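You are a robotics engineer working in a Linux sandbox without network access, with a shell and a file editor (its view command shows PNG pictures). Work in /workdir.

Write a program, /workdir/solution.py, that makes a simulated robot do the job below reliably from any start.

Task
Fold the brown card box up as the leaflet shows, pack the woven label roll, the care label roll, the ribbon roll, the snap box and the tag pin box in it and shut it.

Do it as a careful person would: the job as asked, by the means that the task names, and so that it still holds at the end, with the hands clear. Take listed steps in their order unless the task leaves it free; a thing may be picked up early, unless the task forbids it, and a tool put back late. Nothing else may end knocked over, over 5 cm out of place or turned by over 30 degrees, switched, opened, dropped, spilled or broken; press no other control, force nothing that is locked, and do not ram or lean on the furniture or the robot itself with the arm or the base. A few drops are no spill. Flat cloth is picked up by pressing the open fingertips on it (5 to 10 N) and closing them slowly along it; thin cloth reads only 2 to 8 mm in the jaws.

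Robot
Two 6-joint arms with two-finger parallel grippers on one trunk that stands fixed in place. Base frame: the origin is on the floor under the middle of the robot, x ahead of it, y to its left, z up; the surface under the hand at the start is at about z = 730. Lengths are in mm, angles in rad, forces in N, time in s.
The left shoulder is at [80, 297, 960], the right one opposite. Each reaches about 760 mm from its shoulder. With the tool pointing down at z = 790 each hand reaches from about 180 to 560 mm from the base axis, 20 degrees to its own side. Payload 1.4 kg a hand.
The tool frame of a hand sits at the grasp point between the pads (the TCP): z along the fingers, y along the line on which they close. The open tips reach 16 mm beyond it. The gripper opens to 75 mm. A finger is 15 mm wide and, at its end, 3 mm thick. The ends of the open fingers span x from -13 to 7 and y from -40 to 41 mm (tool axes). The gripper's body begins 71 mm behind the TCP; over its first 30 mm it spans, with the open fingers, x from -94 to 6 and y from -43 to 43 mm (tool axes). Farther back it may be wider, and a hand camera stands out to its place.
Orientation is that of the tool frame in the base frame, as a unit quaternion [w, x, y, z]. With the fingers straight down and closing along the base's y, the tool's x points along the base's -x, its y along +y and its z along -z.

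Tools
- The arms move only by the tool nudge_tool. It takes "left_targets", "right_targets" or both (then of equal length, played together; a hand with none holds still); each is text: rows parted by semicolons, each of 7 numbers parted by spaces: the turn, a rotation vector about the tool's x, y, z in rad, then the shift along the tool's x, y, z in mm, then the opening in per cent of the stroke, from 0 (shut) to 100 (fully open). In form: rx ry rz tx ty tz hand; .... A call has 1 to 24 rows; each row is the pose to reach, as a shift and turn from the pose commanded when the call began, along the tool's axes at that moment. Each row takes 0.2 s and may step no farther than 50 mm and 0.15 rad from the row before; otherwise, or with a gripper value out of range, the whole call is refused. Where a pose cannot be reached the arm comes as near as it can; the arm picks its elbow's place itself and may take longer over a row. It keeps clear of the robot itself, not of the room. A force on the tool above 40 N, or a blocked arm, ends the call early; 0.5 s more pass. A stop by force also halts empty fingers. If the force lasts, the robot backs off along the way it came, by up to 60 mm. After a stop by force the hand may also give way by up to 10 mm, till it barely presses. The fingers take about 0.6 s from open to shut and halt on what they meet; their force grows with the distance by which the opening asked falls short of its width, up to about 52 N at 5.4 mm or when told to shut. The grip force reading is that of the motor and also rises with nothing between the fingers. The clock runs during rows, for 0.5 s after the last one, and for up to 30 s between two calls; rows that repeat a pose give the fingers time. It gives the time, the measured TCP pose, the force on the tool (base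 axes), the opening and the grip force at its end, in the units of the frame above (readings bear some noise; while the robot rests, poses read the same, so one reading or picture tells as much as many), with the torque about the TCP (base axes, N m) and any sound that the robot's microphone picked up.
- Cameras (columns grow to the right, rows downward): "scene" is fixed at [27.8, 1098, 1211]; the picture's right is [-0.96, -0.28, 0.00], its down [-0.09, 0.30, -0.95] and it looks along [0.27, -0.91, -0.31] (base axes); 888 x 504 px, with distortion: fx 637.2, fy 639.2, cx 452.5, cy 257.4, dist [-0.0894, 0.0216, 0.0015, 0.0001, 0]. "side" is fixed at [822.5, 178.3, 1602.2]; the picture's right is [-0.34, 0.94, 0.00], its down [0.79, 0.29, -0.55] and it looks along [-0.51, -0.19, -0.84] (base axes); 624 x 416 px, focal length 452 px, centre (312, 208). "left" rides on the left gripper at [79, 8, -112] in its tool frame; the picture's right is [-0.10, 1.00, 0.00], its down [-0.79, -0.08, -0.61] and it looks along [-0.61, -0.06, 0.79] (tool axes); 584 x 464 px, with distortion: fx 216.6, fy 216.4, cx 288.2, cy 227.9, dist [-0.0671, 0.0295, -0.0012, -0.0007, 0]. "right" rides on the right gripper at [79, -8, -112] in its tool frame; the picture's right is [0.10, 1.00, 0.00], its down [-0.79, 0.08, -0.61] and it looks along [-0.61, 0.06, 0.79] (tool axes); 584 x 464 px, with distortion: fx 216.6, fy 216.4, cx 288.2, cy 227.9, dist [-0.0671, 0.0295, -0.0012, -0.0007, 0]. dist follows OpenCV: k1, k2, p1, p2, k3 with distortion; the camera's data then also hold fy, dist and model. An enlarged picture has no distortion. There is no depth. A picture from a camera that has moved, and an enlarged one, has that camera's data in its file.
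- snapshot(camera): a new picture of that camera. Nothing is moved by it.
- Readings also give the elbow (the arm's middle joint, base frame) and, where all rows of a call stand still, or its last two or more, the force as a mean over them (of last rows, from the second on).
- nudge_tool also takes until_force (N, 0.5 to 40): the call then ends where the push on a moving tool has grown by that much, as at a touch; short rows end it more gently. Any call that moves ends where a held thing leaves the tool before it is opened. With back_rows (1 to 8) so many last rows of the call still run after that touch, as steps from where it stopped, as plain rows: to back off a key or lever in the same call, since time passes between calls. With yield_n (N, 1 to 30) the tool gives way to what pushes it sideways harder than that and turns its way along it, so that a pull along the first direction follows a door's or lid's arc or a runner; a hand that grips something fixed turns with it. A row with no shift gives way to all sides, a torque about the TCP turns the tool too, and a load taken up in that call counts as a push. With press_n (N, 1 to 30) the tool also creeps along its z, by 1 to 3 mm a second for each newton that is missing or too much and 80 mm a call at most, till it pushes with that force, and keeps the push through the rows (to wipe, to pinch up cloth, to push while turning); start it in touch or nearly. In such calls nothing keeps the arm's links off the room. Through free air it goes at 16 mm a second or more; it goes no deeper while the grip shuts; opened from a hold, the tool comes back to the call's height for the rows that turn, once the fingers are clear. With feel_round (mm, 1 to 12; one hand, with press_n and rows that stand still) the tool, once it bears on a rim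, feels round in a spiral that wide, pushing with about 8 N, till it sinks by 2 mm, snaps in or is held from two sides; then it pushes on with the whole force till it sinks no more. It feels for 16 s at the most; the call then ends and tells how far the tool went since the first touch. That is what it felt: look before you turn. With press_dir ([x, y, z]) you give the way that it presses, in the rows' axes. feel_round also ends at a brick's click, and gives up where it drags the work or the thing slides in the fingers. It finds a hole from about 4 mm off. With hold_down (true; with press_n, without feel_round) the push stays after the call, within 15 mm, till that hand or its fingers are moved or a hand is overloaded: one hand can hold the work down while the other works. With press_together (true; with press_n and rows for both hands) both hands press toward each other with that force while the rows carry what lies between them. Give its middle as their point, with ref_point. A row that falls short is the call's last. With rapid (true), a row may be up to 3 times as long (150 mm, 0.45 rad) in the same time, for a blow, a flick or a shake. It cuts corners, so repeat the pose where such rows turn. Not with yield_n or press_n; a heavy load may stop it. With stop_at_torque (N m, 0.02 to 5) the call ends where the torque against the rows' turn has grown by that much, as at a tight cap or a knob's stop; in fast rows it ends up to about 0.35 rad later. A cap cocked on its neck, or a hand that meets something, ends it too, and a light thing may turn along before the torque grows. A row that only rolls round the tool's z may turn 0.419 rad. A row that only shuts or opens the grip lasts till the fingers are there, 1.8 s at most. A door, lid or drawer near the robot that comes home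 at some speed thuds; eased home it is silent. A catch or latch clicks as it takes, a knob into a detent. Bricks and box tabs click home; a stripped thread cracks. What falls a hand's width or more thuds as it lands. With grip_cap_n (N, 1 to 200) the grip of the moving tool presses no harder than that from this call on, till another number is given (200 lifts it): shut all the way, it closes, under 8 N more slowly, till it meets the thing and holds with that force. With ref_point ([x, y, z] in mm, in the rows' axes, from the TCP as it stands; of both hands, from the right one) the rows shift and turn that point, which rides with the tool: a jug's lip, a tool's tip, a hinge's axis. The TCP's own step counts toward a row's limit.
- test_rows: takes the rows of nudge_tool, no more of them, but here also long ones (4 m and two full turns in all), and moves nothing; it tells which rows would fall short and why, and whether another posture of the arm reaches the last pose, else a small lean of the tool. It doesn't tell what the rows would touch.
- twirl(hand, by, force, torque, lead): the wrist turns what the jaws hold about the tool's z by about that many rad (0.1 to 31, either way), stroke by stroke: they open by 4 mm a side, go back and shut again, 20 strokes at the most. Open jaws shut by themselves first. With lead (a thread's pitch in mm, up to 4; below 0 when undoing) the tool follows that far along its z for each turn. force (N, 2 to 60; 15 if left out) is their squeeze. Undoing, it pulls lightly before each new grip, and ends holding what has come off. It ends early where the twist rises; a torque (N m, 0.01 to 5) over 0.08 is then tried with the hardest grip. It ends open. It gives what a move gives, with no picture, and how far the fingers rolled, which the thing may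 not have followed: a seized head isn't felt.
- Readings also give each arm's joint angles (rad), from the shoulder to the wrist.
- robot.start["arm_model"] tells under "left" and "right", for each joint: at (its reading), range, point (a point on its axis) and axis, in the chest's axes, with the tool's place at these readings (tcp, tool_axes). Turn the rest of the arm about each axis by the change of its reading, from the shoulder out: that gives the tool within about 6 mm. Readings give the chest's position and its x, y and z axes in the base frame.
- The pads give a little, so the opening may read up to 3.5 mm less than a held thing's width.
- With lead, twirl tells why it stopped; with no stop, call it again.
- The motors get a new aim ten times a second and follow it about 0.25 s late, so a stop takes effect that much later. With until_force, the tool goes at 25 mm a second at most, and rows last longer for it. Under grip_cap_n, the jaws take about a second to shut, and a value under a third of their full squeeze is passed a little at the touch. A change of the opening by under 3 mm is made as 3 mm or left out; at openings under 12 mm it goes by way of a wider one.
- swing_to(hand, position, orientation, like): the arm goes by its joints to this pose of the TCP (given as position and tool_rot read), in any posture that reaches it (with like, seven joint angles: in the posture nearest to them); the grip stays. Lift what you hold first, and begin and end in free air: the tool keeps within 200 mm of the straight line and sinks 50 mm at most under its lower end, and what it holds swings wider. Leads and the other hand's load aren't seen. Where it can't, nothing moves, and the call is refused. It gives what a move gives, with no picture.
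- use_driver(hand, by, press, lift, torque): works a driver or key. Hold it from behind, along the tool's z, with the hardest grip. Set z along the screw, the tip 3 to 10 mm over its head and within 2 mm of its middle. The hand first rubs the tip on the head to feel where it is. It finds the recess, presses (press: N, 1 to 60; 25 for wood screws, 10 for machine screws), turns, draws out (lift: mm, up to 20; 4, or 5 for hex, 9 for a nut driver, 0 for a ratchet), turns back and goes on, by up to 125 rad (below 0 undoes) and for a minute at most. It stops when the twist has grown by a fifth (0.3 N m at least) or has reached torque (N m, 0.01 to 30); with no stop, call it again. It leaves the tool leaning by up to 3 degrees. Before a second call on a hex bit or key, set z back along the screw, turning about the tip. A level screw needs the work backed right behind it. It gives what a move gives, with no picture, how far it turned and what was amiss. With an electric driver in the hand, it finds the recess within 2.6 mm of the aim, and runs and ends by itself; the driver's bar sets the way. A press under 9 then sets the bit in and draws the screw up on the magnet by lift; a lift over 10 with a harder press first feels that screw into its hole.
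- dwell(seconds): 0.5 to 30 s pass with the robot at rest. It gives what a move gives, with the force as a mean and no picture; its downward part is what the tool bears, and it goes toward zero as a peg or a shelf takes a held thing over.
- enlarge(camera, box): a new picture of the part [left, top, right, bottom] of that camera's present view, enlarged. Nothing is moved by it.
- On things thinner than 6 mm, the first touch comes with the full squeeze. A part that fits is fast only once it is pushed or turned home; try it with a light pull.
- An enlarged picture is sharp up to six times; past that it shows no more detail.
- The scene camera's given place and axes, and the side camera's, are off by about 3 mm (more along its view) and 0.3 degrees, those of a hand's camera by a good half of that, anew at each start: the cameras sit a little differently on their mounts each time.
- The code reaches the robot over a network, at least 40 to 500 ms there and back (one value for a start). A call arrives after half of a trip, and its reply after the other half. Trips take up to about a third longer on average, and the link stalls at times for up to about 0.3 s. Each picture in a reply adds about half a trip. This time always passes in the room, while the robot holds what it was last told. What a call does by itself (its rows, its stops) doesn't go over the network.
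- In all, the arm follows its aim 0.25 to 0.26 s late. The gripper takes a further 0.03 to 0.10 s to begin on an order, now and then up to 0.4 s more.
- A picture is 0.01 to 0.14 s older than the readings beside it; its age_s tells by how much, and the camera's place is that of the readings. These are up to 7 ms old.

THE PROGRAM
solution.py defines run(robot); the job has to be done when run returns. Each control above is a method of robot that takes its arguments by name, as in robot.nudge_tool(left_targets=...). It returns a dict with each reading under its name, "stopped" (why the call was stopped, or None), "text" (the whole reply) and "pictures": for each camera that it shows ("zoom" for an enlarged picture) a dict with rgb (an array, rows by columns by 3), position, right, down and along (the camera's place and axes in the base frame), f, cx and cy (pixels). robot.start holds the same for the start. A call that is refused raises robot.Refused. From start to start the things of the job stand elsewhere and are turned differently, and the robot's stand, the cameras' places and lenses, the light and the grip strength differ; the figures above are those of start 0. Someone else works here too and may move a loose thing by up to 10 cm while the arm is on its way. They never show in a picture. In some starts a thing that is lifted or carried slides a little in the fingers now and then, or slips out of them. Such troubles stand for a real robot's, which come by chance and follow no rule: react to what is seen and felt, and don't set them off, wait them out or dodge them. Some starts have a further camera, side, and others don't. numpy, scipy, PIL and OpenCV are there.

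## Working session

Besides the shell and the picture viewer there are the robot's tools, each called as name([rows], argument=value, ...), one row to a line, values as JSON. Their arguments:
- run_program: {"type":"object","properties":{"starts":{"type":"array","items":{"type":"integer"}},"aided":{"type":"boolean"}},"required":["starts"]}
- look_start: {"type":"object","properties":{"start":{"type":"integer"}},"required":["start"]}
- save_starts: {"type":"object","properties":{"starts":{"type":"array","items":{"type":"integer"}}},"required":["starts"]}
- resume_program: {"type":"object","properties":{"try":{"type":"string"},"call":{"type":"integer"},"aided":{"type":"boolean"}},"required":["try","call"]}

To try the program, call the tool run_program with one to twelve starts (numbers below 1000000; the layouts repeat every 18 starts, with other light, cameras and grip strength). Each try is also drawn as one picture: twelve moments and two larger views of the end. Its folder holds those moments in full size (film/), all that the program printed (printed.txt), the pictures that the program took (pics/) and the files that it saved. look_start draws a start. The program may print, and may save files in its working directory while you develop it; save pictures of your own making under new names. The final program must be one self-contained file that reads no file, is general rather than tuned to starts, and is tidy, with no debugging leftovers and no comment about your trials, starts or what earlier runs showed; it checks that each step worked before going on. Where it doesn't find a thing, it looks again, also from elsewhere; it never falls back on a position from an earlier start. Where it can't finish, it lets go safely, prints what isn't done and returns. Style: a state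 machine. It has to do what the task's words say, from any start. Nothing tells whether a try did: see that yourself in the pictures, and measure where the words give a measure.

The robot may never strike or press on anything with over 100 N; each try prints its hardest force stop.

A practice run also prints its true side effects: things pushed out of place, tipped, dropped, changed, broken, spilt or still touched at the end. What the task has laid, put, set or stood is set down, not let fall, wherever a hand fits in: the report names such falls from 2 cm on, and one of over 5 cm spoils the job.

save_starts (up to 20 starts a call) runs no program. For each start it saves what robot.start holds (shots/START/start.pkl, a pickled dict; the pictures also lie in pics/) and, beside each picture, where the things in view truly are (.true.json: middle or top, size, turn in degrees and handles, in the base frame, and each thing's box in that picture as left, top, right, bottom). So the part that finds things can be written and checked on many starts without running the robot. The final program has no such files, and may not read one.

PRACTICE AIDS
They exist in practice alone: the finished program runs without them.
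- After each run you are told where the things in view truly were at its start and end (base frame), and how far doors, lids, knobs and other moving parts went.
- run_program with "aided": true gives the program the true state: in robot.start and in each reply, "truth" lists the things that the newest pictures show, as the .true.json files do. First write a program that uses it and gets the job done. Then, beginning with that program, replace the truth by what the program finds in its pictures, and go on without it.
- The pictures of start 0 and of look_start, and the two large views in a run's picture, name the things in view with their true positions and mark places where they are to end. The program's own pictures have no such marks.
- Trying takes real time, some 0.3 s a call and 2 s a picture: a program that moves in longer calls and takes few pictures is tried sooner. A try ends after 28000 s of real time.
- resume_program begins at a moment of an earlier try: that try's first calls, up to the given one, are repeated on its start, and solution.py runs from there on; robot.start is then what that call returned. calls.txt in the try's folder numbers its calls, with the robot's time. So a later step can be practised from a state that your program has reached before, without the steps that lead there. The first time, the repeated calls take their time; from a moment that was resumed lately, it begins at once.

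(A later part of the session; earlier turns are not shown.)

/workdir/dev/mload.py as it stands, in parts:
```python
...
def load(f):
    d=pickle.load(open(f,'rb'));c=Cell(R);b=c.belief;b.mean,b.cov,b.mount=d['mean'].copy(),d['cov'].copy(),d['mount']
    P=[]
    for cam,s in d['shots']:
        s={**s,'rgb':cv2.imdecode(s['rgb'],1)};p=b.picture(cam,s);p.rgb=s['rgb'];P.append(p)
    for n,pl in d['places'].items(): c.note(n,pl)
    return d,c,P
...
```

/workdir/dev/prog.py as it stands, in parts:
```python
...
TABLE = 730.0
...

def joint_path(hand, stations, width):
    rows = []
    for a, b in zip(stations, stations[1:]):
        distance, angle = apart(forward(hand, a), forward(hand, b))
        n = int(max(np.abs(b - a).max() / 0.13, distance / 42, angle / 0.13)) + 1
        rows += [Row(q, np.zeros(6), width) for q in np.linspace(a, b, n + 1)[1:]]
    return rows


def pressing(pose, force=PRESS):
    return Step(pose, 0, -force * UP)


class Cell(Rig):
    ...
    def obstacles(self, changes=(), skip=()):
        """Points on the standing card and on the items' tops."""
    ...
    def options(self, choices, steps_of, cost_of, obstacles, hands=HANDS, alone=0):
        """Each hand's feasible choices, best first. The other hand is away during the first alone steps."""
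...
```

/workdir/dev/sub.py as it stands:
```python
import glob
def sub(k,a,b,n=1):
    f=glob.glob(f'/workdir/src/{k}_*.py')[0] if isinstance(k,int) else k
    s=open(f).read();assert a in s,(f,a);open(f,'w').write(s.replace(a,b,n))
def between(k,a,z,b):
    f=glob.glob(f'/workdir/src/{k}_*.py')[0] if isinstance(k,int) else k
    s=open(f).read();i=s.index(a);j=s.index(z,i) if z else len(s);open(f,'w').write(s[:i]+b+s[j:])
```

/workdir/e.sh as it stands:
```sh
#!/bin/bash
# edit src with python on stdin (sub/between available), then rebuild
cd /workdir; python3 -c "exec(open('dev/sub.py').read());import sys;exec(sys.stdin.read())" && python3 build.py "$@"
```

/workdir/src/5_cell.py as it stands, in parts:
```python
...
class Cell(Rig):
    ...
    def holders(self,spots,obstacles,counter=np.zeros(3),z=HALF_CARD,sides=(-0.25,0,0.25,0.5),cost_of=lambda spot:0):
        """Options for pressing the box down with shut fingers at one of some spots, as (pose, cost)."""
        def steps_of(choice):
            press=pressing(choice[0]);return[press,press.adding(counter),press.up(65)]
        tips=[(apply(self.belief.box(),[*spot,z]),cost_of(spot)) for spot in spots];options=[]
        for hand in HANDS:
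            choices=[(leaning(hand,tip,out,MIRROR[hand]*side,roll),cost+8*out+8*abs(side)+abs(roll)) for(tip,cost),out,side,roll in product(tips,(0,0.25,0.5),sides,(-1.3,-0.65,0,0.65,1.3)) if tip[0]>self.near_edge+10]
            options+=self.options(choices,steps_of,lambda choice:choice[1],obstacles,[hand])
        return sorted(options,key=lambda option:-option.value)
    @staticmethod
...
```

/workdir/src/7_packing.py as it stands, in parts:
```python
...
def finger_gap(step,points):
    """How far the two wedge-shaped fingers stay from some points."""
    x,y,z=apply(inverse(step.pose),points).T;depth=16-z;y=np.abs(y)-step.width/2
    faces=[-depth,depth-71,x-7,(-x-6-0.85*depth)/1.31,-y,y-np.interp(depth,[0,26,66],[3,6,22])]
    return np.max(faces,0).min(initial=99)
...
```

```bash
cd /workdir && tail -c +29001 src/6_folding.py; cat src/7_packing.py
```

```text
d=5)
        free=Step(frame(p=4*belief.crease('back')[:3,0])@cell.aim(hand))
        cell.move(hand,[free,free.back(20),free.back(90)],50)
        for name,angle in(('back',88),('lid',92),('flap',87)): belief.expect(name,angle,2)
"§ Moving the items"
SURE=0.8
PLAY=11
AMPLE=14
CLEAR=38
CARRY_HEIGHTS=(35,62,90,130,180)
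GRASP_LEANS=(-15,0,8,16,24,31,37,42,47)
class Hold(namedtuple('Hold','name hand lean turn')):
    """How a hand holds an item: the fingers lean by so many degrees, in a plane turned from the item's x."""
    def span(self): return ITEMS[self.name].size[int(abs(np.cos(self.turn))>0.7)]
    def bearing(self,point): return np.arctan2(point[1]+MIRROR[self.hand]*300,point[0]-60)
    def roll(self,place): return wrap(yaw_of(place)+self.turn-self.bearing(place[:3,3]))
    def step(self,point,yaw,width):
        """The jaws round the item when the middle of its underside is at point."""
        c,s=cos_sin(self.lean);ahead=rot_z(yaw)[:,0];along=s*ahead-c*UP
        tip=point+4*s*ahead+(7+3*abs(s))*UP
        return Step(tool(tip,along,-ahead),width)
    def at(self,place,width): return self.step(place[:3,3],yaw_of(place)+self.turn,width)
def finger_gap(step,points):
    """How far the two wedge-shaped fingers stay from some points."""
    x,y,z=apply(inverse(step.pose),points).T;depth=16-z;y=np.abs(y)-step.width/2
    faces=[-depth,depth-71,x-7,(-x-6-0.85*depth)/1.31,-y,y-np.interp(depth,[0,26,66],[3,6,22])]
    return np.max(faces,0).min(initial=99)
def hold_slack(cell,hold,place,obstacles):
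    """The slack with which a hand can pick an item up at a place, or set it down there."""
    if abs(hold.roll(place))>1.9: return -99
    step=hold.at(place,hold.span()+PLAY);slack=cell.rate(hold.hand,[step,step.up(70)],obstacles)[0]
    return min(slack,2*finger_gap(step,obstacles)-4,AMPLE)
def hold_value(cell,hold,place,slack):
    awkward=abs(hold.lean)/8+abs(hold.roll(place))
    return slack+2*min(slack-3,0)-awkward-cell.variety*cell.random.random()
def spot_items(cell,picture,names,middle,half):
    """Look for items round a point, on the table and in the box. Returns the sure finds as (score, place)."""
    camera=cell.belief.camera(picture);finds={}
    for name in names:
        score,place=find_item(name,picture,camera,middle,half,TABLE)
        if score>=SURE and cell.is_over_floor(place):
            score,place=find_item(name,picture,camera,place[:3,3],(15,15),TABLE+2*HALF_CARD)
        if score>=SURE: finds[name]=(score,place)
    return finds
def search(cell,names):
    """Look over the table from one place after another until the items are found. Returns those missing."""
    best={};names=list(names)
    for name in names: cell.forget(name)
    for x,sideways,lean in((490,125,0.45),(480,340,0.45),(400,125,0),(380,340,0),(520,220,0.7)):
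        height=max(TABLE+165,cell.obstacles()[:,2].max(initial=0)+50)
        goals={hand:cell.viewpoint(hand,[x,-MIRROR[hand]*sideways,height],lean) for hand in HANDS}
        for picture in cell.pictures_from(goals):
            eye=cell.belief.camera(picture)[:3,3]
            for name,(score,place) in spot_items(cell,picture,names,eye+[110+160*lean,0,0],(230,260)).items():
                value=min(score,1.3)-np.linalg.norm(place[:3,3]-eye)/500
                if value>best.get(name,(-np.inf,))[0]: best[name]=(value,place)
        if len(best)==len(names) and(sideways>300 or min(value for value,_ in best.values())>0.5): break
    for name,(_,place) in best.items(): cell.note(name,place)
    return[name for name in names if name not in best]
def slot_places(cell,hold):
    """The free slots with the ways to lie in them, as (place, cost). The awkward near slot goes first."""
    item=ITEMS[hold.name];taken=[local[:2,3] for name,local in cell.packed.items() if name!=hold.name]
    room=cdist(item.slots,taken+[(0,999)]).min(1);box=cell.belief.box()
    slots=[slot for slot,gap in zip(item.slots,room) if gap>=min(47,room.max())]
    turns=np.radians(np.arange(0,360,15 if item.is_round else 180))
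    return[(box@frame(rot_z(turn),[*slot,HALF_CARD]),slot[0]*box[0,0]/12) for slot,turn in product(slots,turns)]
def spare_places(cell,name,origin,zone,later):
    """Free places on the table outside a zone, as (place, cost). They should be handy among later obstacles."""
    x,y=np.meshgrid(np.arange(cell.far_bound-42,max(300,cell.near_edge+60),-12),np.arange(cell.right_bound+65,cell.left_bound-50,12))
    spots=np.c_[x.ravel(),y.ravel()];others=[place[:2,3] for place in cell.items.values()]
    room=np.minimum(cdist(spots,zone).min(1)-CLEAR-4,cdist(spots,others+[(0,0)]).min(1)-70)
    reach=np.hypot(spots[:,0]-60,np.abs(spots[:,1])-300)
    costs=np.maximum(0,20-room)/4+np.maximum(0,reach-540)/8+np.linalg.norm(spots-origin,axis=1)/80;chosen=[]
    for i in np.argsort(costs):
        if room[i]>0 and reach[i]<660 and all(np.linalg.norm(spots[i]-spots[j])>45 for j in chosen): chosen.append(i)
    is_round=ITEMS[name].is_round;places=[]
    holds=[Hold(name,hand,lean,np.radians(turn)) for hand,lean,turn in product(HANDS,(0,16,24),range(0,360,30) if is_round else(90,270))]
    for i in chosen[:22]:
        for yaw in range(0,360,30):
            place=frame(rot_z(np.radians(yaw)),[*spots[i],TABLE])
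            if yaw==0 or not is_round: ease=max(hold_slack(cell,hold,place,later) for hold in holds)
            places.append((place,costs[i]+np.clip(8-ease,0,14)))
    return places
def best_place(cell,hold,spare):
    """The best place for a held item, in a slot or else among some spare places, as (slack, value, place)."""
    obstacles=cell.obstacles(skip=[hold.name]);best=(-99,-np.inf,None)
    for place,cost in sorted(slot_places(cell,hold) if spare is None else spare,key=lambda entry:entry[1]):
        if AMPLE-cost<best[1]: break
        slack=hold_slack(cell,hold,place,obstacles);value=hold_value(cell,hold,place,slack)-cost
        if slack>-15 and value>best[1]: best=(slack,value,place)
    return best
def plan_hold(cell,name,spare=None):
    """The best hold for taking an item to a slot, or to a spare place. Returns it with its slack."""
    place=cell.places()[name];obstacles=cell.obstacles(skip=[name]);best=(-np.inf,None,-99);picks={}
    for hand,lean,turn in product(HANDS,GRASP_LEANS,np.arange(0,360,15 if ITEMS[name].is_round else 90)):
        hold=Hold(name,hand,lean,np.radians(turn));slack=hold_slack(cell,hold,place,obstacles)
        value=hold_value(cell,hold,place,slack);kind=(hand,lean,hold.span())
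        if slack>-15 and value>picks.get(kind,(-np.inf,))[0]: picks[kind]=(value,hold,slack)
    for value,hold,slack in picks.values():
        slack_there,value_there,_=best_place(cell,hold,spare)
        if value+value_there>best[0]: best=(value+value_there,hold,min(slack,slack_there))
    return best[1:]
def is_held(cell,hold): return -7<cell.opening(hold.hand)-hold.span()<4
def pick_up(cell,hold):
    """Look at an item from close by, take it, and check that it is in the jaws."""
    name,hand=hold.name,hold.hand;planned=place=cell.places()[name]
    obstacles=cell.obstacles(skip=[name])
    width=next((w for w in(OPEN,hold.span()+20) if finger_gap(hold.at(place,w),obstacles)>6),hold.span()+PLAY)
    cell.travel({hand:hold.at(place,width).up(90),OTHER[hand]:None})
    for height in(90,50):
        cell.move(hand,[hold.at(place,width).up(height)],hold=1);picture=cell.snapshot(hand)
        finds=spot_items(cell,picture,[name],place[:3,3],(30,30)) or spot_items(cell,picture,[name],place[:3,3],(130,130))
        if not finds and height<90: break
        if not finds: cell.forget(name);raise Moved(f'the {name} is not where it was')
        place=finds[name][1];turned=wrap(2*(yaw_of(place)-yaw_of(planned)))/2*(not ITEMS[name].is_round)
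        place=frame(rot_z(yaw_of(planned)+turned),place[:3,3]);cell.note(name,place)
        if apart(place,planned)[0]>16 or abs(turned)>0.2: raise Moved(f'the {name} has moved')
    step=hold.at(place,width);step=step._replace(pose=cell.creep(hand,step.up(26))@step.pose)
    cell.move(hand,[step],50,hold=1)
    if cell.pose(hand)[2,3]>hold.at(place,width).pose[2,3]+8: raise Trouble(f'the fingers did not get round the {name}')
    cell.move(hand,[step._replace(width=0)],hold=6,grip_cap_n=14)
    if not is_held(cell,hold): raise Trouble(f'the {name} was missed')
    cell.hold=hold;cell.forget(name)
    return place
def carry_way(cell,hold,start,end):
    """Steps from one place to above another, each as low as the things on the way allow."""
    obstacles=cell.obstacles();tall=obstacles[obstacles[:,2]>TABLE+55];detours=[[]];m=MIRROR[hold.hand]
    if len(tall):
        passes=sorted((tall[:,1].min()-25,tall[:,1].max()+35),key=lambda y:abs(y-start[1,3]))
        detours+=[[(tall[:,0].max()+66,y) for y in ys] for ys in(passes,passes[1:])]
    def at(point,roll,lean,height):
        return hold._replace(lean=lean).step(np.r_[point,TABLE+height],hold.bearing(point)+roll,0)
    def value_of(step):
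        step=step._replace(width=hold.span())
        return min(0,cell.rate(hold.hand,[step],obstacles)[0]-6,finger_gap(step,obstacles)-8)-(step.pose[2,3]-TABLE)/20
    def lowest(point,roll,lean):
        least=obstacles[np.linalg.norm(obstacles[:,:2]-point,axis=1)<ITEMS[hold.name].size[0]/2+26,2].max(initial=0)-TABLE+12+abs(lean-hold.lean)/4
        heights=[height for height in CARRY_HEIGHTS if height>=least] or[least]
        return max(heights,key=lambda height:value_of(at(point,roll,lean,height)))
    best=(-np.inf,None)
    for(more_roll,lean),detour in product(((0,hold.lean),(0,28),(0.45*m,28),(0.8*m,28)),detours):
        corners=np.array([start[:2,3],*detour,end[:2,3]])
        legs=[np.linspace(a,b,int(np.linalg.norm(b-a)/22)+2)[1:] for a,b in zip(corners,corners[1:])]
        points=np.vstack([corners[:1],*legs]);midway=np.minimum(1,2.2*np.sin(np.linspace(0,np.pi,len(points))))
        rolls=np.linspace(hold.roll(start),hold.roll(end),len(points))+midway*more_roll
        stations=list(zip(points,rolls,hold.lean+midway*(lean-hold.lean)))
        index=np.arange(len(stations))
        heights=([lowest(*station) for station in stations]-25*np.abs(index[:,None]-index)).max(1)
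        steps=[at(*station,height) for station,height in zip(stations,heights)]
        values=[value_of(step) for step in steps];value=min(values)+sum(values)/16
        if value>best[0]: best=(value,steps)
        if min(values)>-4.8: break
    return best[1]
def set_down(cell,start,spare):
    """Carry the held item to a slot, or to a spare place, and let go once it stands."""
    hold=cell.hold;hand=hold.hand;place=best_place(cell,hold,spare)[2]
    if place is None: raise Trouble(f'there is no place for the {hold.name}')
    way=carry_way(cell,hold,start,place)
    cell.move(hand,way[:1],60,carrying=True);cell.move(hand,way[1:],130,0.7,carrying=True)
    if spare is None:
        before=cell.belief.box();cell.look(hand);place=cell.belief.box()@inverse(before)@place
    if not is_held(cell,hold): raise Trouble(f'the {hold.name} has slipped out')
    step=hold.at(place,0);above=62 if spare is None else 25
    step=step._replace(pose=cell.creep(hand,step.up(above),carrying=True)@step.pose)
    cell.move(hand,[step.up(10)],60,carrying=True)
    cell.move(hand,[step.adding(-1.5*UP)],30,hold=1,carrying=True)
    if cell.pose(hand)[2,3]>hold.at(place,0).pose[2,3]+13: raise Trouble(f'the {hold.name} met something on its way down')
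    opened=step._replace(width=hold.span()+PLAY);cell.hold=None;cell.note(hold.name,place)
    cell.move(hand,[step]+[opened]*4+[opened.up(25),opened.up(80)],60)
def fits(name,local):
    """Whether an item at this place in the box's frame leaves room for the lid's wings and flap."""
    x,y,_=apply(local,item_outline(name)).T
    return np.abs(x).max()<89 and y.min()>-54 and y.max()<65
```

```bash
cd /workdir && cat src/8_job.py; cat dev/tail.py; cat dev/L.sh
```

```text
"§ The job"
class GiveUp(Exception):
    """A step has failed too often."""
WINDOWS={**dict.fromkeys(SIDES,(83,125)),**dict.fromkeys(EARS[:2],(65,110)),**dict.fromkeys(EARS[2:],(86,125)),**dict.fromkeys(WINGS,(87,125)),'flap':(50,150)}
class Job:
    """The state machine. Each state makes one move, checks its outcome and names the state to go on with."""
    def __init__(self,robot):
        self.cell=Cell(robot);self.belief=self.cell.belief
        self.tries=Counter();self.prised=set();self.in_doubt=();self.state=self.survey
    def run(self):
        shaken=False
        while self.state:
            try:
                if shaken: self.recover()
                shaken=False;self.state=self.state()
            except Trouble as trouble:
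                print(f'{self.state.__name__}: {trouble}');shaken=True
                self.attempt('get past '+self.state.__name__,16)
    def attempt(self,what,limit):
        """Count a try at something. Later tries choose more freely among the ways to do it."""
        self.cell.variety=min(12,5*self.tries[what]);self.tries[what]+=1
        if self.tries[what]>limit: raise GiveUp(f'could not {what}')
    def recover(self):
        self.cell.withdraw()
        if self.state!=self.survey and not self.cell.hold: self.check_creases()
    def work_on(self,*creases):
        """Mark creases as unknown until they have been measured again."""
        self.in_doubt=creases
    def check_creases(self):
        self.cell.observe(*self.in_doubt);self.in_doubt=()
    def is_set(self,name): return WINDOWS[name][0]<=self.belief.angle(name)<=WINDOWS[name][1]
    def nearest_first(self,names): return sorted(names,key=lambda name:self.belief.crease(name)[0,3])
    def work_pose(self,near=False):
        """Where both hands can work on the box; for its near panels there must be table beside them."""
        cell=self.cell;x=max(380,cell.near_edge+(150 if near else 70))
        if np.cos(self.belief.part('box')[2])<0: return np.array([x,25,np.radians(184)])
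        return np.array([x,min(-25,cell.left_bound-290),np.radians(-4)])
    def position(self,near=False):
        goal=self.work_pose(near)
        for _ in range(5):
            miss=self.belief.part('box')-goal
            if -13-5*(not near)<miss[0]<14+16*near and abs(miss[1])<24 and abs(wrap(miss[2]))<0.11: return
            if self.make_room([goal],CLEAR-12): continue
            slide_box(self.cell,goal);self.cell.observe()
    def zone(self,goals):
        """Points on the table that the box covers on its way to some poses."""
        start=self.belief.part('box');points=fold_points(panel_frames(self.belief.angles()),FACE_PANEL,FACE_POINT)[::2]
        changes=[np.r_[goal[:2]-start[:2],wrap(goal[2]-start[2])] for goal in goals]
        poses=[start+t*change for change in changes for t in np.linspace(0,1,6)]
        return np.vstack([apply(box_frame(pose),points)[:,:2] for pose in poses or[start]])
    def in_the_way(self,goals,margin):
        zone=self.zone(goals);gaps={name:cdist([place[:2,3]],zone).min() for name,place in self.cell.items.items()}
        return sorted((name for name in gaps if gaps[name]<margin),key=lambda name:-self.cell.items[name][0,3])
    def make_room(self,goals,margin):
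        """Move one item that is in the way to a free spot. Returns whether there was any."""
        names=self.in_the_way(goals,margin)
        if names: self.attempt(f'move the {names[0]} aside',7);self.set_aside(names[0],self.zone(goals))
        return bool(names)
    def spare_places(self,name,origin,zone):
        folded={**dict.fromkeys(CREASES,90),'back':46,'lid':0,'flap':65}
        later=apply(box_frame(self.work_pose())@inverse(self.belief.box()),self.belief.standing(folded))
        return spare_places(self.cell,name,origin[:2,3],zone,np.r_[later,self.cell.obstacles(skip=[name,*NAMES])])
    def set_aside(self,name,zone):
        spare=self.spare_places(name,self.cell.items[name],zone);hold,_=plan_hold(self.cell,name,spare)
        if hold is None: raise Trouble(f'no way to move the {name} was found')
        set_down(self.cell,pick_up(self.cell,hold),spare)
    def tend_items(self):
        """Set down an item that a trouble has left in a hand, and look for those that are lost."""
        cell=self.cell
        if cell.hold and is_held(cell,cell.hold):
            hold=cell.hold;start=cell.aim(hold.hand)@inverse(hold.at(frame(),0).pose)
            fits_in=self.state==self.pack and best_place(cell,hold,None)[0]>-3 and self.tries['get past pack']%3
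            set_down(cell,start,None if fits_in else self.spare_places(hold.name,start,self.zone([self.work_pose()])))
        cell.hold=None;lost=[name for name in ITEMS if name not in cell.places()]
        if lost and(missing:=search(cell,lost)): raise Trouble(f'the {missing[0]} was not found')
    def survey(self):
        """Find the blank and the items, and learn the arms' errors from views of the blank."""
        cell,belief=self.cell,self.belief;self.attempt('find the box and the items',4)
        pictures=[cell.snapshot(camera) for camera in('scene',*HANDS)]
        belief.expect('box',belief.locate(pictures)[0],[25,25,0.1])
        for picture in pictures: belief.fit([picture],(30,20,13,8,5,4,3))
        cell.observe();cell.calibrate();blank=apply(belief.box(),RIM_POINT)
        self.tend_items();items=np.array([place[:2,3] for place in cell.items.values()])
        cell.near_edge=blank[:,0].min()+25;cell.far_bound=max(items[:,0].max()+45,630)
        cell.right_bound=min(items[:,1].min(),-360)-70;cell.left_bound=max(items[:,1].max()+60,blank[:,1].max()+20,230)
        return self.clear
    def clear(self):
        """Move items that lie where the blank is to be folded."""
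        self.tend_items()
        return self.clear if self.make_room([self.work_pose(True),self.work_pose()],CLEAR) else self.sides
    def raise_leaf(self,name,final,near):
        self.attempt(f'fold the {name}',10);self.tend_items();self.position(near);self.work_on(*(NAMES[i] for i in CARRIED[name]))
        if self.belief.angle(name)>=20 or name in self.prised:
            self.prised.discard(name);bend(self.cell,name,final);self.check_creases();return
        if not prise(self.cell,name): self.check_creases()
        if self.belief.angle(name)>4.5: self.prised.add(name)
        self.work_on()
    def sides(self):
        for name,near in zip(self.nearest_first(SIDES),(True,False)):
            if not self.is_set(name): self.raise_leaf(name,170,near);return self.sides
        return self.ears
    def ears(self):
        """Turn the four ears in, and leave the sides upright."""
        for name in EARS:
            if not self.is_set(name) and self.tries[f'fold the {name}']<4:
                self.attempt(f'fold the {name}',4);self.position();self.work_on(name,PANELS[name].parent)
                fold_ear(self.cell,name,140 if 'front' in name else 160);self.check_creases()
                return self.ears
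        for name in SIDES:
            if not 85<self.belief.angle(name)<96 and not self.tries[f'right the {name}']:
                self.attempt(f'right the {name}',3);self.work_on(name);set_panel(self.cell,name,95,90);self.check_creases()
                return self.ears
        return self.front
    def front(self):
        """Raise the front wall, and roll it over the ears until its tabs click."""
        cell=self.cell;self.attempt('lock the front wall',5);self.position();self.work_on(*FRONT_WALL)
        if self.belief.angle('front')<20: lift_front(cell,False);lift_front(cell,True)
        elif roll_front(cell): self.work_on();self.check_creases();return self.cover
        self.check_creases()
        return self.front
    def cover(self):
        """Crease the lid's wings and its flap."""
        for name,final,near in zip((*self.nearest_first(WINGS),'flap'),(170,170,125),(True,False,False)):
            if not self.is_set(name): self.raise_leaf(name,final,near);return self.cover
        return self.back
    def back(self):
        angle=self.belief.angle('back')
        if angle>38: return self.pack
        self.attempt('raise the back wall',7);self.position();self.work_on('back','lid')
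        if angle<15: lift_back(self.cell)
        else: Lid(self.cell).raise_back()
        self.check_creases()
        return self.back
    def pack(self):
        """Put the next item in its slot, by way of a nearer spot if need be, and look into the box."""
        cell=self.cell;self.tend_items()
        name=next((name for name in ITEMS if name not in cell.packed or not fits(name,cell.packed[name])),None)
        if name is None: return self.shut
        self.attempt(f'pack the {name}',9);hold,slack=plan_hold(cell,name)
        if slack<2 and name in cell.items and self.tries[f'pack the {name}']%3: self.set_aside(name,self.zone([]));return self.pack
        if hold is None: raise Trouble(f'no way to pack the {name} was found')
        set_down(cell,pick_up(cell,hold),None);self.check_contents()
        return self.pack
    def check_contents(self):
        cell=self.cell;names=list(cell.packed);pictures=cell.observe()
        finds=[spot_items(cell,picture,names,self.belief.box()[:3,3],(110,110)) for picture in pictures]
        for name in names:
            cell.forget(name);seen=[found[name] for found in finds if name in found]
            if seen: cell.note(name,max(seen,key=lambda find:find[0])[1])
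    def gape(self): return 180-self.belief.angle('back')-self.belief.angle('lid')
    def shut(self):
        self.attempt('shut the lid',6);self.work_on('back','lid','flap')
        if self.gape()<17 and self.belief.angle('flap')>75: press_lid(self.cell)
        else: Lid(self.cell).shut()
        return self.check
    def check(self):
        """Let the card settle with the hands off, and see that the lid has stayed down."""
        self.cell.travel(dict.fromkeys(HANDS));self.cell.call('dwell',seconds=5);self.check_creases()
        if self.gape()>(3 if self.tries['shut the lid']<3 else 6) or self.belief.angle('flap')<75: return self.shut
        self.cell.travel(dict.fromkeys(HANDS))
        return None
    def abandon(self,reason):
        """Let go safely and tell what is left to do."""
        with suppress(Trouble): self.cell.withdraw()
        with suppress(Trouble):
            if self.cell.hold: self.tend_items()
        with suppress(Trouble): self.cell.travel(dict.fromkeys(HANDS))
        unpacked=', '.join(name for name in ITEMS if name not in self.cell.packed) or 'nothing'
        print(f'Not done: {reason} (state {self.state.__name__}). The box is not shut. Still to pack: {unpacked}.')
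def run(robot):
    job=Job(robot)
    try: job.run()
    except GiveUp as reason: job.abandon(reason)
    else: print('The box is folded, packed and shut.')
exec(open('/workdir/dev/hooks.py').read())
import pickle,functools,traceback
TRUE={'front wall':'front','wall top':'top','inner wall':'inner','back wall':'back','right lid wing':'right wing','left lid wing':'left wing','lid flap':'flap'}
AB=lambda n:''.join(w[0] for w in n.split()) if ' ' in n else n
TRUTH={};COUNT=[0];SHARES=[]
class Stop(BaseException): pass
_call=Rig.call
def call(s,name,**a):
    COUNT[0]+=1;r=_call(s,name,**a)
    if 'blocked' in str(r.get('stopped')):
        h='left' if 'left' in r['stopped'] else 'right';note('BLOCK',(100*(solve_arm(h,s.command_for(h,s.wanted[h],.175))-s.joints(h))).round(),(100*(s.wanted[h].q-s.joints(h))).round())
    if r.get('stopped'): note('STOP@%d'%COUNT[0],str(r['stopped'])[:40])
    if 'heard' in r['text']: note('@%d'%COUNT[0],*re.findall('heard:.*',r['text']))
    if 'short by' in r['text']: note('SHORT@%d'%COUNT[0],max(map(float,re.findall(r'short by ([\d.]+) mm',r['text'])),default=0))
    if name=='snapshot':
        for t in r.get('truth') or[]:
            n=t['name']
            if n=='brown card box': TRUTH['box']=(COUNT[0],np.r_[t['centre'][:2],np.radians(t['yaw'])])
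            elif 'now' in t and n.startswith('brown'): TRUTH[TRUE.get(n[15:],n[15:])]=(COUNT[0],t['now'])
            elif n in ITEMS: TRUTH[n]=(COUNT[0],np.r_[t['centre'],t['yaw'],t['tilt']])
    return r
Rig.call=call
def fresh(): return{k:v for k,(n,v) in TRUTH.items() if n>=COUNT[0]-1}
_picture=Belief.picture
def picture(s,camera,shot):
    p=_picture(s,camera,shot);p.shot=shot;return p
Belief.picture=picture
around(Belief,'fit',lambda r,*a:SHARES.append(r))
def boxerr(b):
    t=fresh().get('box')
    return None if t is None else np.r_[b.part('box')[:2]-t[:2],np.degrees(wrap(b.part('box')[2]-t[2]))]
def dump(kind,s,pictures,**k):
    b=s.belief;shots=[(p.camera,{**p.shot,'rgb':cv2.imencode('.png',np.ascontiguousarray(p.shot['rgb']))[1]}) for p in pictures]
    return dict(kind=kind,mean=b.mean.copy(),cov=b.cov.copy(),mount=b.mount,shots=shots,truth=fresh(),places=s.places(),**k)
_settle=Cell.settle_on;INSIDE=[0]
def settle_on(s,pictures,*a,**k):
    if INSIDE[0]: return _settle(s,pictures,*a,**k)
    d=dump('look',s,pictures);SHARES.clear();r=_settle(s,pictures,*a,**k);e=boxerr(s.belief)
    if not r or len(SHARES)>1 or e is not None and np.abs(e).max()>6: note('LOOK@%d'%COUNT[0],r,tuple(SHARES),e);pickle.dump(d,open('l%04d.pkl'%COUNT[0],'wb'))
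    return r
Cell.settle_on=settle_on
_measure=Cell.measure;SHOWN={}
def measure(s,pictures,creases):
    b=s.belief;d=dump('measure',s,pictures,creases=creases);pickle.dump(d,open('m%04d.pkl'%COUNT[0],'wb'));t=fresh();SHARES.clear()
    if 'truth' in OPT:
        for k in CREASES:
            if k in t: b.expect(k,t[k],1.5)
    INSIDE[0]=1
    try: r=_measure(s,pictures,creases)
    finally: INSIDE[0]=0
    flush();e=boxerr(b);A=b.angles()
    note('  @%d'%COUNT[0],'' if r else 'FAIL','%.2f'%SHARES[-1],'%.0f,%.0f,%.0f'%(*b.part('box')[:2],np.degrees(b.part('box')[2])),'' if e is None or np.abs(e).max()<5 else e)
    for k in CREASES:
        if k in creases or k in t and abs(t[k]-A[k])>5 or abs(t.get(k,A[k])-SHOWN.get(k,0))>4: note(AB(k)+'=%.0f'%A[k]+('/%.0f'%t[k] if k in t else ''));SHOWN[k]=t.get(k,A[k])
    return r
Cell.measure=measure
_spot=spot_items
def spot_items(cell,p,names,middle,half):
    r=_spot(cell,p,names,middle,half);t=fresh();bad=False
    for n in names:
        if n in r and n in t:
            e=r[n][1][:2,3]-t[n][:2];dy=0 if ITEMS[n].is_round else np.degrees(wrap(2*(yaw_of(r[n][1])-np.radians(t[n][3]))))/2
            if np.abs(e).max()>8 or abs(dy)>7: note('ITEM@%d'%COUNT[0],AB(n),r[n][0],e,dy)
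        elif n not in r and half[0]<200: note('MISS@%d'%COUNT[0],AB(n))
    pickle.dump(dump('items',cell,[p],names=names,middle=middle,half=half),open('i%04d.pkl'%COUNT[0],'wb'))
    return r
Cell.note=(lambda f:lambda s,n,p:(f(s,n,p),n in s.packed and np.abs(s.packed[n][:2,3]-SHOWN.get(n,999)).max()>3 and(note(AB(n),s.packed[n][:2,3].round()),SHOWN.update({n:s.packed[n][:2,3]}))))(Cell.note)
KEYS='commanded heading adrift near_edge far_bound right_bound left_bound items packed variety'.split()
def save(j,name):
    c=j.cell;d={k:getattr(c,k) for k in KEYS};r={k:v for k,v in c.reply.items() if k.startswith(HANDS) or k=='t'}
    d.update(wanted={h:tuple(w) for h,w in c.wanted.items()},hold=c.hold and tuple(c.hold),reply=r,mean=c.belief.mean,cov=c.belief.cov,mount=c.belief.mount,tries=dict(j.tries),prised=j.prised,in_doubt=j.in_doubt,state=name,count=COUNT[0])
    pickle.dump(d,open('s%04d.pkl'%COUNT[0],'wb'))
def state(name):
    f=getattr(Job,name)
    @functools.wraps(f)
    def g(j):
        flush();save(j,name);note('[%d]'%COUNT[0])
        if name==OPT.get('until') or COUNT[0]>int(OPT.get('calls',1500)): raise Stop
        try: return f(j)
        finally: flush()
    setattr(Job,name,g)
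for _n in'survey clear sides ears front cover back pack shut check'.split(): state(_n)
if 'extra' in OPT: exec(open('/workdir/dev/'+OPT['extra']).read())
def run(robot):
    d=pickle.load(open(OPT['resume'],'rb')) if 'resume' in OPT else None
    if d:
        class Proxy:
            start=pickle.load(open('/workdir/shots/0/start.pkl','rb'))
            def __getattr__(s,k): return getattr(robot,k)
        j=Job(Proxy());c=j.cell;b=c.belief
        for k in KEYS+['reply']: setattr(c,k,d[k])
        c.wanted={h:Row(*w) for h,w in d['wanted'].items()};c.hold=d['hold'] and Hold(*d['hold']);b.mean,b.cov,b.mount=d['mean'],d['cov'],d['mount']
        j.tries=Counter(d['tries']);j.prised=d['prised'];j.in_doubt=d['in_doubt'];j.state=getattr(j,d['state']);COUNT[0]=d['count'];SHOWN.update(b.angles())
    else: j=Job(robot)
    try: j.run();flush();print('DONE',COUNT[0],j.cell.reply.get('t'))
    except GiveUp as e: flush();j.abandon(e)
    except Stop: flush();print('stopped at',COUNT[0])
    except Exception: flush();print(''.join(traceback.format_exc().splitlines(True)[-10:]))
    print(' '*2500)
_prise=prise;_pl=Rig.play;INP=[0]
def prise(cell,name):
    INP[0]=1
    try: return _prise(cell,name)
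    finally: INP[0]=0
def play_(s,paths,*a,**k):
    _pl(s,paths,*a,**k)
    if INP[0]:
        for h in paths:
            if s.wanted[h].wrench[2]<-5: note('(%.1f z%.0f w%.0f)'%(np.degrees(s.pose(h)[2,1]-s.aim(h)[2,1])*np.sign(s.aim(h)[:3,1]@(s.aim(h)[:3,3]-s.belief.box()@[0,0,0,1]@np.eye(4)[:,:3])),tip_of(s.pose(h))[2]-tip_of(s.aim(h))[2],s.opening(h)))
Rig.play=play_
if 'trace' in OPT:
    WATCH=OPT['trace'].split(',');_play=Rig.play
    def play(s,paths,*a,**k):
        n=int(OPT.get('split',999));m=max(map(len,paths.values()))
        if m>n and any(s.aim(h)[2,3]<TABLE+60 and s.belief.true_pose(h,paths[h][-1].q)[2,3]<TABLE+60 for h in paths):
            play(s,{h:p[:n] for h,p in paths.items()},**k);return play(s,{h:p[n:] or p[-1:] for h,p in paths.items()},*a,**k)
        _play(s,paths,*a,**k);low=[h for h in paths if s.pose(h)[2,3]<TABLE+int(OPT.get('low',85))]
        if not low: return
        flush();Bi=inverse(s.belief.box());n=COUNT[0];s.call('snapshot',camera=OPT.get('cam',low[0]));t=fresh()
        f=lambda v:','.join('%.0f'%x for x in v)
        print('   %d'%n,*['%s=%.0f'%(w,v) for w in WATCH for k,v in t.items() if AB(k)==w],*['| %s %s want %s w%.0f F%s'%(h[0],f(apply(Bi,tip_of(s.pose(h)))),f(apply(Bi,tip_of(s.aim(h)))),s.opening(h),f(Bi[:3,:3]@s.wanted[h].wrench[:3])) for h in low[:int(OPT.get('hands',1))]])
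    Rig.play=play
L () 
{ 
    sed -E "s/'//g; s/ +/ /g; s/\[ /[/g; s/\.([] ])/\1/g; s/ z -?[0-9.]+ -?[0-9.]+\]/]/g; s/ \(\[[^)]*\)//g; s/LOOK@[0-9]+ True \([0-9.]+\) \[[^]]*\]//g; s/ @[0-9]+ (1.0[0-9]|0.9[0-9]) / /; s/\[[-0-9.]+ [-0-9.]+ [-0-9.]+\]//" $1/printed.txt | awk '/^\[[0-9]+\] ?$/{p=$0;next}{if(NF)printf "%s%s",(/^>|^hold|^[a-z]+:|^Not|^stop|^DONE/?"\n":" "),p $0;p=""}' | cut -c1-${2:-200}
}
```

```bash
cd /workdir && cat dev/hooks.py; . dev/L.sh; L runs/071_start4 260 | tail -32; ls runs/071_start4 | head -30 | tr '\n' ' '; sed -n 525,565p runs/071_start4/calls.txt | cut -c1-110
```

```text
# logging hooks shared by the dry run and by dev builds (exec'd in the program's namespace)
import time as _time
np.set_printoptions(precision=1,suppress=True,linewidth=200)
def short(v):
    if isinstance(v,(float,np.floating)): return '%.3g'%v
    if isinstance(v,np.ndarray): return '['+' '.join('%.0f'%x for x in v[:3,3])+' z %.1f %.1f]'%tuple(v[:2,2]) if v.shape==(4,4) else 'R' if v.shape==(3,3) else str(v)
    if isinstance(v,(tuple,list)): return '('+','.join(map(short,v[:5]))+')'
    return str(v)
LINE=[]
def note(*a): LINE.append(' '.join(map(short,a)))
def flush():
    if LINE: print(' '.join(LINE));LINE.clear()
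def logged(name):
    f=globals()[name]
    def g(cell,*a,**k):
        flush();note('>',name,*[x for x in a if not isinstance(x,list)][:2]);r=f(cell,*a,**k)
        if isinstance(r,(bool,np.bool_,list)): note('=',r)
        return r
    globals()[name]=g
for _n in'slide_box prise bend fold_ear set_panel lift_front roll_front lift_back pick_up set_down search'.split(): logged(_n)
def around(owner,name,after=None,before=None,static=False):
    f=globals()[name] if owner is None else getattr(owner,name)
    def g(*a,**k):
        if before: before(*a)
        r=f(*a,**k)
        if after: after(r,*a)
        return r
    if owner is None: globals()[name]=g
    else: setattr(owner,name,staticmethod(g) if static else g)
SLACKS=[]
def _opt(o): SLACKS.append(o.slack);note(o.hand[0].upper(),'s%.0f'%o.slack,o.choice)
around(Cell,'best',lambda r,*a:_opt(r),static=True)
around(Cell,'team',lambda r,*a:(_opt(r[0]),_opt(r[1]),SLACKS.append(r[2]-20),note('gap%.0f'%r[2])),static=True)
around(None,'plan_hold',lambda r,*a:(flush(),note('hold',a[1],'spot' if len(a)>2 else 'slot',r[0] and r[0][1:],'s%.0f'%r[1])))
around(None,'carry_way',lambda r,c,h,*a:note('way n%d zmax%.0f s%.0f'%(len(r),max(s.pose[2,3] for s in r)-753,c.rate(h.hand,r,c.obstacles())[0]),'to',a[1]))
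around(Lid,'take_up',before=lambda s,sh:(flush(),note('> lid',sh)))
around(Cell,'withdraw',before=lambda s:(flush(),note('> withdraw')))
_travel=Cell.travel;_gap=Cell.route_gap
def travel(s,goals):
    G=[];s.route_gap=lambda *a:(G.append(_gap(s,*a)),G[-1])[1]
    try: _travel(s,goals)
    finally: del s.route_gap
    if max(G)<6: note('ROUTE%.0f'%max(G))
Cell.travel=travel
[496]> bend flap 125 R s25 (25,0,-1) L s9 gap25  383,22,183 flap=61/62
[511]> lift_back R s25 (right wing,-15,-1) L s24 gap25  383,21,183 back=19 lid=0/-0 rw=92/90
[523]> lid False R s25 (0,0,-1) L s25 (0,0,-1) gap112  382,20,183 back=43/42 lid=0/1
[536]hold woven label roll slot (right,0,0) s13
> pick_up (woven label roll,right,0,0) MISS@541 wlr
pack: the woven label roll has moved
> withdraw  383,19,183 
[547]hold woven label roll slot (right,0,0.524) s13
> pick_up (woven label roll,right,0,0.524)
pack: the woven label roll has moved
> withdraw  417,-52,177 
[558]hold woven label roll slot (right,0,0.262) s13
> pick_up (woven label roll,right,0,0.262)
> set_down  None way n23 zmax90 s12 to [416 -78 733] wlr [0 26]  419,-52,177 wlr [4 30]
[581]hold care label roll slot (right,31,0) s8
> pick_up (care label roll,right,31,0)
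> set_down  None way n8 zmax89 s25 to [474 -79 733] clr [-56 24]  419,-52,177 
[603]hold ribbon roll slot (left,16,5.5) s5
> pick_up (ribbon roll,left,16,5.5)
> set_down  None way n17 zmax62 s25 to [362 -73 733] rr [56 24]  417,-52,177 
[625]hold snap box slot (left,42,4.71) s-11
hold snap box spot (left,47,4.71) s7
> pick_up (snap box,left,47,4.71) ITEM@630 sb 1.45 [-1 -10] -6.5
> set_down  way n8 zmax32 s23 to [555 199 730]
[641]hold snap box slot (left,16,4.71) s14
> pick_up (snap box,left,16,4.71)
> set_down  None way n14 zmax62 s25 to [381 -23 733] sb [38 -27]  418,-51,177 MISS@663 wlr
[663]hold tag pin box slot (left,24,4.71) s12
> pick_up (tag pin box,left,24,4.71)
> set_down  None way n11 zmax62 s18 to [457 -25 733] tpb [-38 -27]  418,-51,177 MISS@685 wlr tpb [-36 -30]
[685]> lid True R s25 (0,0.3,-1) L s-1 (40,0,-1) gap84   90/67/58 bel0 r lag[-3 6] F[-1 -5]    91/67/58 bel0 r lag[-2 6] F[-1 -3]    91/67/58 bel0 r lag[-2 6] F[-1 -1]    90/68/93 bel68 r lag[6 3] F[-5 -0] l lag[-5 1] F[5 -2]    90/68/94 bel68 r lag[6 3] F[-4 
DONE 722 1325.8
calls.txt film film.png i0539.pkl i0541.pkl i0550.pkl i0552.pkl i0561.pkl i0563.pkl i0581.pkl i0584.pkl i0586.pkl i0603.pkl i0606.pkl i0608.pkl i0625.pkl i0628.pkl i0630.pkl i0644.pkl i0646.pkl i0663.pkl i0666.pkl i0668.pkl i0685.pkl m0469.pkl m0482.pkl m0496.pkl m0511.pkl m0523.pkl m0536.pkl 525 990.0 s nudge_tool
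526 990.3 s snapshot
527 990.7 s snapshot
528 993.8 s nudge_tool
529 998.9 s nudge_tool
530 1000.7 s nudge_tool
531 1004.1 s nudge_tool
532 1006.5 s nudge_tool
533 1009.0 s nudge_tool
534 1010.0 s nudge_tool
535 1010.3 s snapshot
536 1010.7 s snapshot
537 1018.0 s nudge_tool
538 1019.2 s nudge_tool
539 1019.5 s snapshot
540 1021.2 s nudge_tool
541 1021.5 s snapshot
542 1023.0 s nudge_tool
543 1026.0 s nudge_tool
544 1028.6 s nudge_tool
545 1029.5 s nudge_tool
546 1029.8 s snapshot
547 1030.2 s snapshot
548 1033.7 s nudge_tool
549 1034.8 s nudge_tool
550 1035.1 s snapshot
551 1036.9 s nudge_tool
552 1037.2 s snapshot
553 1038.5 s nudge_tool
554 1041.5 s nudge_tool
555 1044.2 s nudge_tool
556 1045.2 s nudge_tool
557 1045.4 s snapshot
558 1045.9 s snapshot
559 1050.7 s nudge_tool
560 1051.9 s nudge_tool
561 1052.1 s snapshot
562 1054.0 s nudge_tool
563 1054.2 s snapshot
564 1055.8 s nudge_tool
565 1057.0 s nudge_tool
```

```bash
cd /workdir && ls runs/071_start4/pics | tr '\n' ' ' | cut -c1-900; echo; python3 - <<'E'
import pickle,numpy as np
np.set_printoptions(precision=1,suppress=True)
for n in('m0536','i0539','i0541','m0547','i0550','i0552','m0558','i0561','i0563'):
    d=pickle.load(open(f'runs/071_start4/{n}.pkl','rb'));t=d['truth']
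    print(n,t.get('box'),t.get('woven label roll'),d['places'].get('woven label roll',np.zeros((4,4)))[:2,3])
E
```

```text
513_right.json 513_right.png 516_right.json 516_right.png 526_left.json 526_left.png 527_right.json 527_right.png 530_right.json 530_right.png 540_left.json 540_left.png 541_right.json 541_right.png 544_right.json 544_right.png 554_left.json 554_left.png 555_right.json 555_right.png 558_right.json 558_right.png 570_left.json 570_left.png 571_right.json 571_right.png 574_right.json 574_right.png 582_left.json 582_left.png 583_right.json 583_right.png 587_left.json 587_left.png 588_right.json 588_right.png 596_left.json 596_left.png 597_right.json 597_right.png 600_right.json 600_right.png 602_right.json 602_right.png 607_left.json 607_left.png 608_right.json 608_right.png 611_right.json 611_right.png 613_right.json 613_right.png 619_left.json 619_left.png 620_right.json 620_right.png 623_right.json 623_right.png 625_right.json 625_right.png 634_right.json 634_right.png 642_left.json 642_l

m0536 [386.   23.   -3.1] [ 491. -284.  739.   12.    0.] [ 490. -286.]
i0539 [386.   23.   -3.1] [ 491. -284.  739.   12.    0.] [ 490. -286.]
i0541 [386.   23.   -3.1] [ 501. -349.  739.   15.    0.] [ 485. -288.]
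m0547 [386.   23.   -3.1] [ 503. -363.  739.   15.    0.] [ 494. -352.]
i0550 [421.  -48.    3.1] [ 503. -363.  739.   15.    0.] [ 494. -352.]
i0552 [421.  -48.    3.1] [ 503. -363.  739.   15.    0.] [ 497. -367.]
m0558 [421.  -48.    3.1] [ 503. -363.  739.   15.    0.] [ 495. -369.]
i0561 [421.  -48.    3.1] [ 503. -363.  739.   15.    0.] [ 495. -369.]
i0563 [421.  -48.    3.1] [ 503. -363.  739.   15.    0.] [ 497. -366.]
```

```bash
cd /workdir && cat src/3_finding.py; cat dev/mload.py
```

```text
"§ Finding the items"
def colour_map(picture,colour):
    """How much each pixel looks like the body of an item of that colour."""
    red,yellow=picture.red,picture.yellow
    if colour=='red': return np.clip(red-np.abs(yellow),0,1.3)
    if colour=='blue': return ramp(-yellow,0.05,0.35)*ramp(-red,0.02,0.2)
    if colour=='green': return ramp(-red,0.05,0.35)*ramp(yellow,0.0,0.15)
    return picture.light if colour=='white' else -picture.light
def ring_mean(layer,inner,outer,sector=None):
    y,x=np.mgrid[-outer:outer+1,-outer:outer+1];ring=(np.hypot(x,y)>=inner)&(np.hypot(x,y)<=outer)
    if sector is not None: ring&=np.abs(wrap(np.arctan2(y,x)-sector*np.pi/3))<np.pi/6
    return cv2.filter2D(layer,-1,np.float32(ring/ring.sum()))
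def roll_response(colour,layer,tint):
    """How well a roll is centred on each pixel of a plan view at 1 mm a pixel; 1 is a sure match."""
    sectors=range(6)
    if colour=='white':
        steps=np.sort([ring_mean(layer,17,21,s)-ring_mean(layer,25,29,s) for s in sectors],0)
        core=ring_mean(layer,8,10);groove=np.minimum(ring_mean(layer,0,4),ring_mean(layer,13,16))-core
        rough=np.sqrt(np.maximum(ring_mean(layer**2,13,20)-ring_mean(layer,13,20)**2,0))
        plain=ramp(rough,0.16,0.08)*ramp(ring_mean(tint,12,20),0.25,0.15)
        return np.sqrt(np.maximum(steps[1]+steps[2],0)*np.maximum(groove+0.005,0)/0.015)*plain
    body=np.min([ring_mean(layer,12,19,s) for s in sectors],0);response=body-ring_mean(layer,0,8)
    if colour=='red': return response/0.35*ramp(body,0.35,0.6)
    surround=np.sort([ring_mean(layer,27,31,s) for s in sectors],0)[1]
    return response/0.6*ramp(body-surround,0.1,0.4)*ramp(ring_mean(tint,12,19),0.6,0.4)
def match_carton(name,layer,slant):
    """Match a small box's label, rim and sides in a plan view. Returns the score, the pixel and the turn."""
    half=45;best=(0,None,0)
    def paint(corners):
        mask=np.zeros((2*half+1,)*2,np.uint8)
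        return np.float32(cv2.fillConvexPoly(mask,cv2.convexHull(np.int32((corners[:,:2]+half)*8)),1,shift=3))
    for offsets in(np.arange(0,180,9),np.arange(-6,7,1.5)):
        for yaw in best[2]+np.radians(offsets):
            top,label=(item_outline(name,grow)@rot_z(yaw).T for grow in(0,-3.5))
            template=cv2.GaussianBlur(paint(np.r_[top,top+slant])-paint(label),(0,0),1.2)
            _,peak,_,at=cv2.minMaxLoc(cv2.matchTemplate(layer,template,cv2.TM_CCOEFF_NORMED))
            if peak>best[0]: best=(peak,np.array(at)+half,yaw)
    return best[0]/0.6,best[1],best[2]
def find_item(name,picture,camera,middle,half,z):
    """Look for an item standing at height z within half (x, y) of middle. Returns a score and its place."""
    item=ITEMS[name];top=z+item.height;edge=36
    colour=np.float32(colour_map(picture,item.colour))
    def plan(middle,half):
        corner=np.round(middle[:2])-half
        return corner,*picture.plan_view(camera,corner,(2*half[1]+1,2*half[0]+1),1,top)
    corner,pixels,seen=plan(middle,np.array(half)+edge);layer=sample(colour,pixels)
    if item.is_round:
        tint=sample(np.float32(np.hypot(picture.red,picture.yellow)),pixels)
        response=roll_response(item.colour,layer,tint)*(ring_mean(np.float32(seen),0,24)>0.97)
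        _,score,_,at=cv2.minMaxLoc(cv2.GaussianBlur(response,(0,0),1.5)[edge:-edge,edge:-edge])
        return score,frame(p=[*(corner+at+edge),z])
    _,amount,_,at=cv2.minMaxLoc(ring_mean(layer,0,34)[edge:-edge,edge:-edge])
    if amount<0.04: return 0,None
    middle=corner+at+edge;corner,pixels,seen=plan(middle,np.array([75,75]))
    slant=(camera[:3,3]-[*middle,top])*item.height/(camera[2,3]-z)
    score,at,yaw=match_carton(name,sample(colour,pixels),slant)
    if at is None or not seen[at[1]-28:at[1]+29,at[0]-28:at[0]+29].all(): return 0,None
    return score,frame(rot_z(yaw),[*(corner+at),z])
import pickle,glob,sys,os,time
sys.path.insert(0,'/workdir/dev')
from prog import *
import prog
AB=lambda n:''.join(w[0] for w in n.split()) if ' ' in n else n
START=pickle.load(open('/workdir/shots/0/start.pkl','rb'))
class R: start=START
def load(f):
    d=pickle.load(open(f,'rb'));c=Cell(R);b=c.belief;b.mean,b.cov,b.mount=d['mean'].copy(),d['cov'].copy(),d['mount']
    P=[]
    for cam,s in d['shots']:
        s={**s,'rgb':cv2.imdecode(s['rgb'],1)};p=b.picture(cam,s);p.rgb=s['rgb'];P.append(p)
    for n,pl in d['places'].items(): c.note(n,pl)
    return d,c,P
def overlay(b,p,k=2,draw=True,pad=15):
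    im=cv2.resize(p.rgb,None,fx=k,fy=k,interpolation=cv2.INTER_CUBIC)[...,::-1].copy();V=b.view(p);F=panel_frames(b.angles())
    pts=apply(V,fold_points(F,RIM_PANEL,RIM_POINT));px=p.project(pts);ok=p.sees(pts,px)
    if draw:
        for q in px[ok][::2]: cv2.circle(im,tuple(np.int32((q+.5)*k)),1,(0,255,0),-1)
    lo=np.maximum(0,(px[ok].min(0)-pad)*k).astype(int);hi=((px[ok].max(0)+pad)*k).astype(int)
    return im[lo[1]:hi[1],lo[0]:hi[0]]
def row(ims,out='/workdir/v/m.png'):
    h=max(i.shape[0] for i in ims);cv2.imwrite(out,np.hstack([np.pad(i,((0,h-i.shape[0]),(0,4),(0,0))) for i in ims]))
```

```bash
cd /workdir
./e.sh dev <<'E'
sub(5,"""            options+=self.options(choices,steps_of,lambda choice:choice[1],obstacles,[hand])
""","""            gaps=[finger_gap(pressing(pose),obstacles[obstacles[:,2]>TABLE+z+10]) for pose,_ in choices]
            choices=[(pose,cost+1.5*max(0,14-gap)) for(pose,cost),gap in zip(choices,gaps) if gap>4]
            options+=self.options(choices,steps_of,lambda choice:choice[1],obstacles,[hand])
""")
a=open('src/7_packing.py').read();i=a.index('def finger_gap');j=a.index('def hold_slack');f=a[i:j]
open('src/7_packing.py','w').write(a[:i]+a[j:])
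sub(5,"def joint_path(",f+"def joint_path(")
E
cat dev/dryall.sh; time bash dev/dryall.sh 2>&1 | tail -22 | cut -c1-200
```

```text
3196 lines; long: [1040, 1167, 2537]
export OMP_NUM_THREADS=1 OPENBLAS_NUM_THREADS=1; cd /workdir
seq 0 17 | xargs -P2 -I{} sh -c 'python3 dev/dry.py {} > /tmp/dry{}.txt 2>&1'
for n in $(seq 0 17); do echo "$(tail -1 /tmp/dry$n.txt) carries $(grep -c '> pick_up' /tmp/dry$n.txt) slides $(grep -c '> slide' /tmp/dry$n.txt)"; grep -E 'ROUTE|GIVEUP|Error|^[a-z]+: | s-|gap1[0-9]\b|gap2[0-2]\b' /tmp/dry$n.txt | grep -vE '^hold.*slot|lid True' | awk '!s[$0]++' | cut -c1-140 | head -${1:-4}; done
== 0: calls 406 rows 2644 pics 103 cpu 30 edge 144 carries 9 slides 1
== 1: calls 393 rows 2580 pics 101 cpu 31 edge 228 carries 8 slides 1
== 2: calls 386 rows 2574 pics 109 cpu 28 edge 265 carries 6 slides 4
== 3: calls 417 rows 2779 pics 113 cpu 31 edge 275 carries 8 slides 4
== 4: calls 401 rows 2614 pics 111 cpu 29 edge 259 carries 7 slides 4
== 5: calls 410 rows 2761 pics 103 cpu 33 edge 173 carries 9 slides 1
== 6: calls 423 rows 2749 pics 105 cpu 33 edge 132 carries 10 slides 1
== 7: calls 416 rows 2743 pics 113 cpu 29 edge 304 carries 8 slides 4
== 8: calls 395 rows 2572 pics 101 cpu 31 edge 205 carries 8 slides 1
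== 9: calls 407 rows 2658 pics 103 cpu 32 edge 236 carries 9 slides 1
== 10: calls 429 rows 2756 pics 115 cpu 31 edge 297 carries 9 slides 4
> bend right side 170 R s25 (0,-0.15,1) L s25 ([512 87 747 z 0.0 -0.5],6) gap22
hold tag pin box spot (left,37,4.71) s-15
> set_down [660 167 730 z 0.0 0.0] way n6 zmax34 s-2 to [567 115 730 z 0.0 0.0]
== 11: calls 381 rows 2510 pics 99 cpu 30 edge 223 carries 7 slides 1
== 12: calls 430 rows 2795 pics 115 cpu 34 edge 297 carries 9 slides 4
hold snap box spot (left,47,1.57) s-2
== 13: calls 409 rows 2695 pics 103 cpu 32 edge 133 carries 9 slides 1
== 14: calls 423 rows 2749 pics 105 cpu 37 edge 236 carries 10 slides 1
== 15: calls 429 rows 2815 pics 115 cpu 30 edge 326 carries 9 slides 4
== 16: calls 395 rows 2634 pics 101 cpu 32 edge 238 carries 8 slides 1
== 17: calls 379 rows 2515 pics 99 cpu 30 edge 148 carries 7 slides 1
real	4m47.118s
user	9m24.629s
sys	0m2.559s
```

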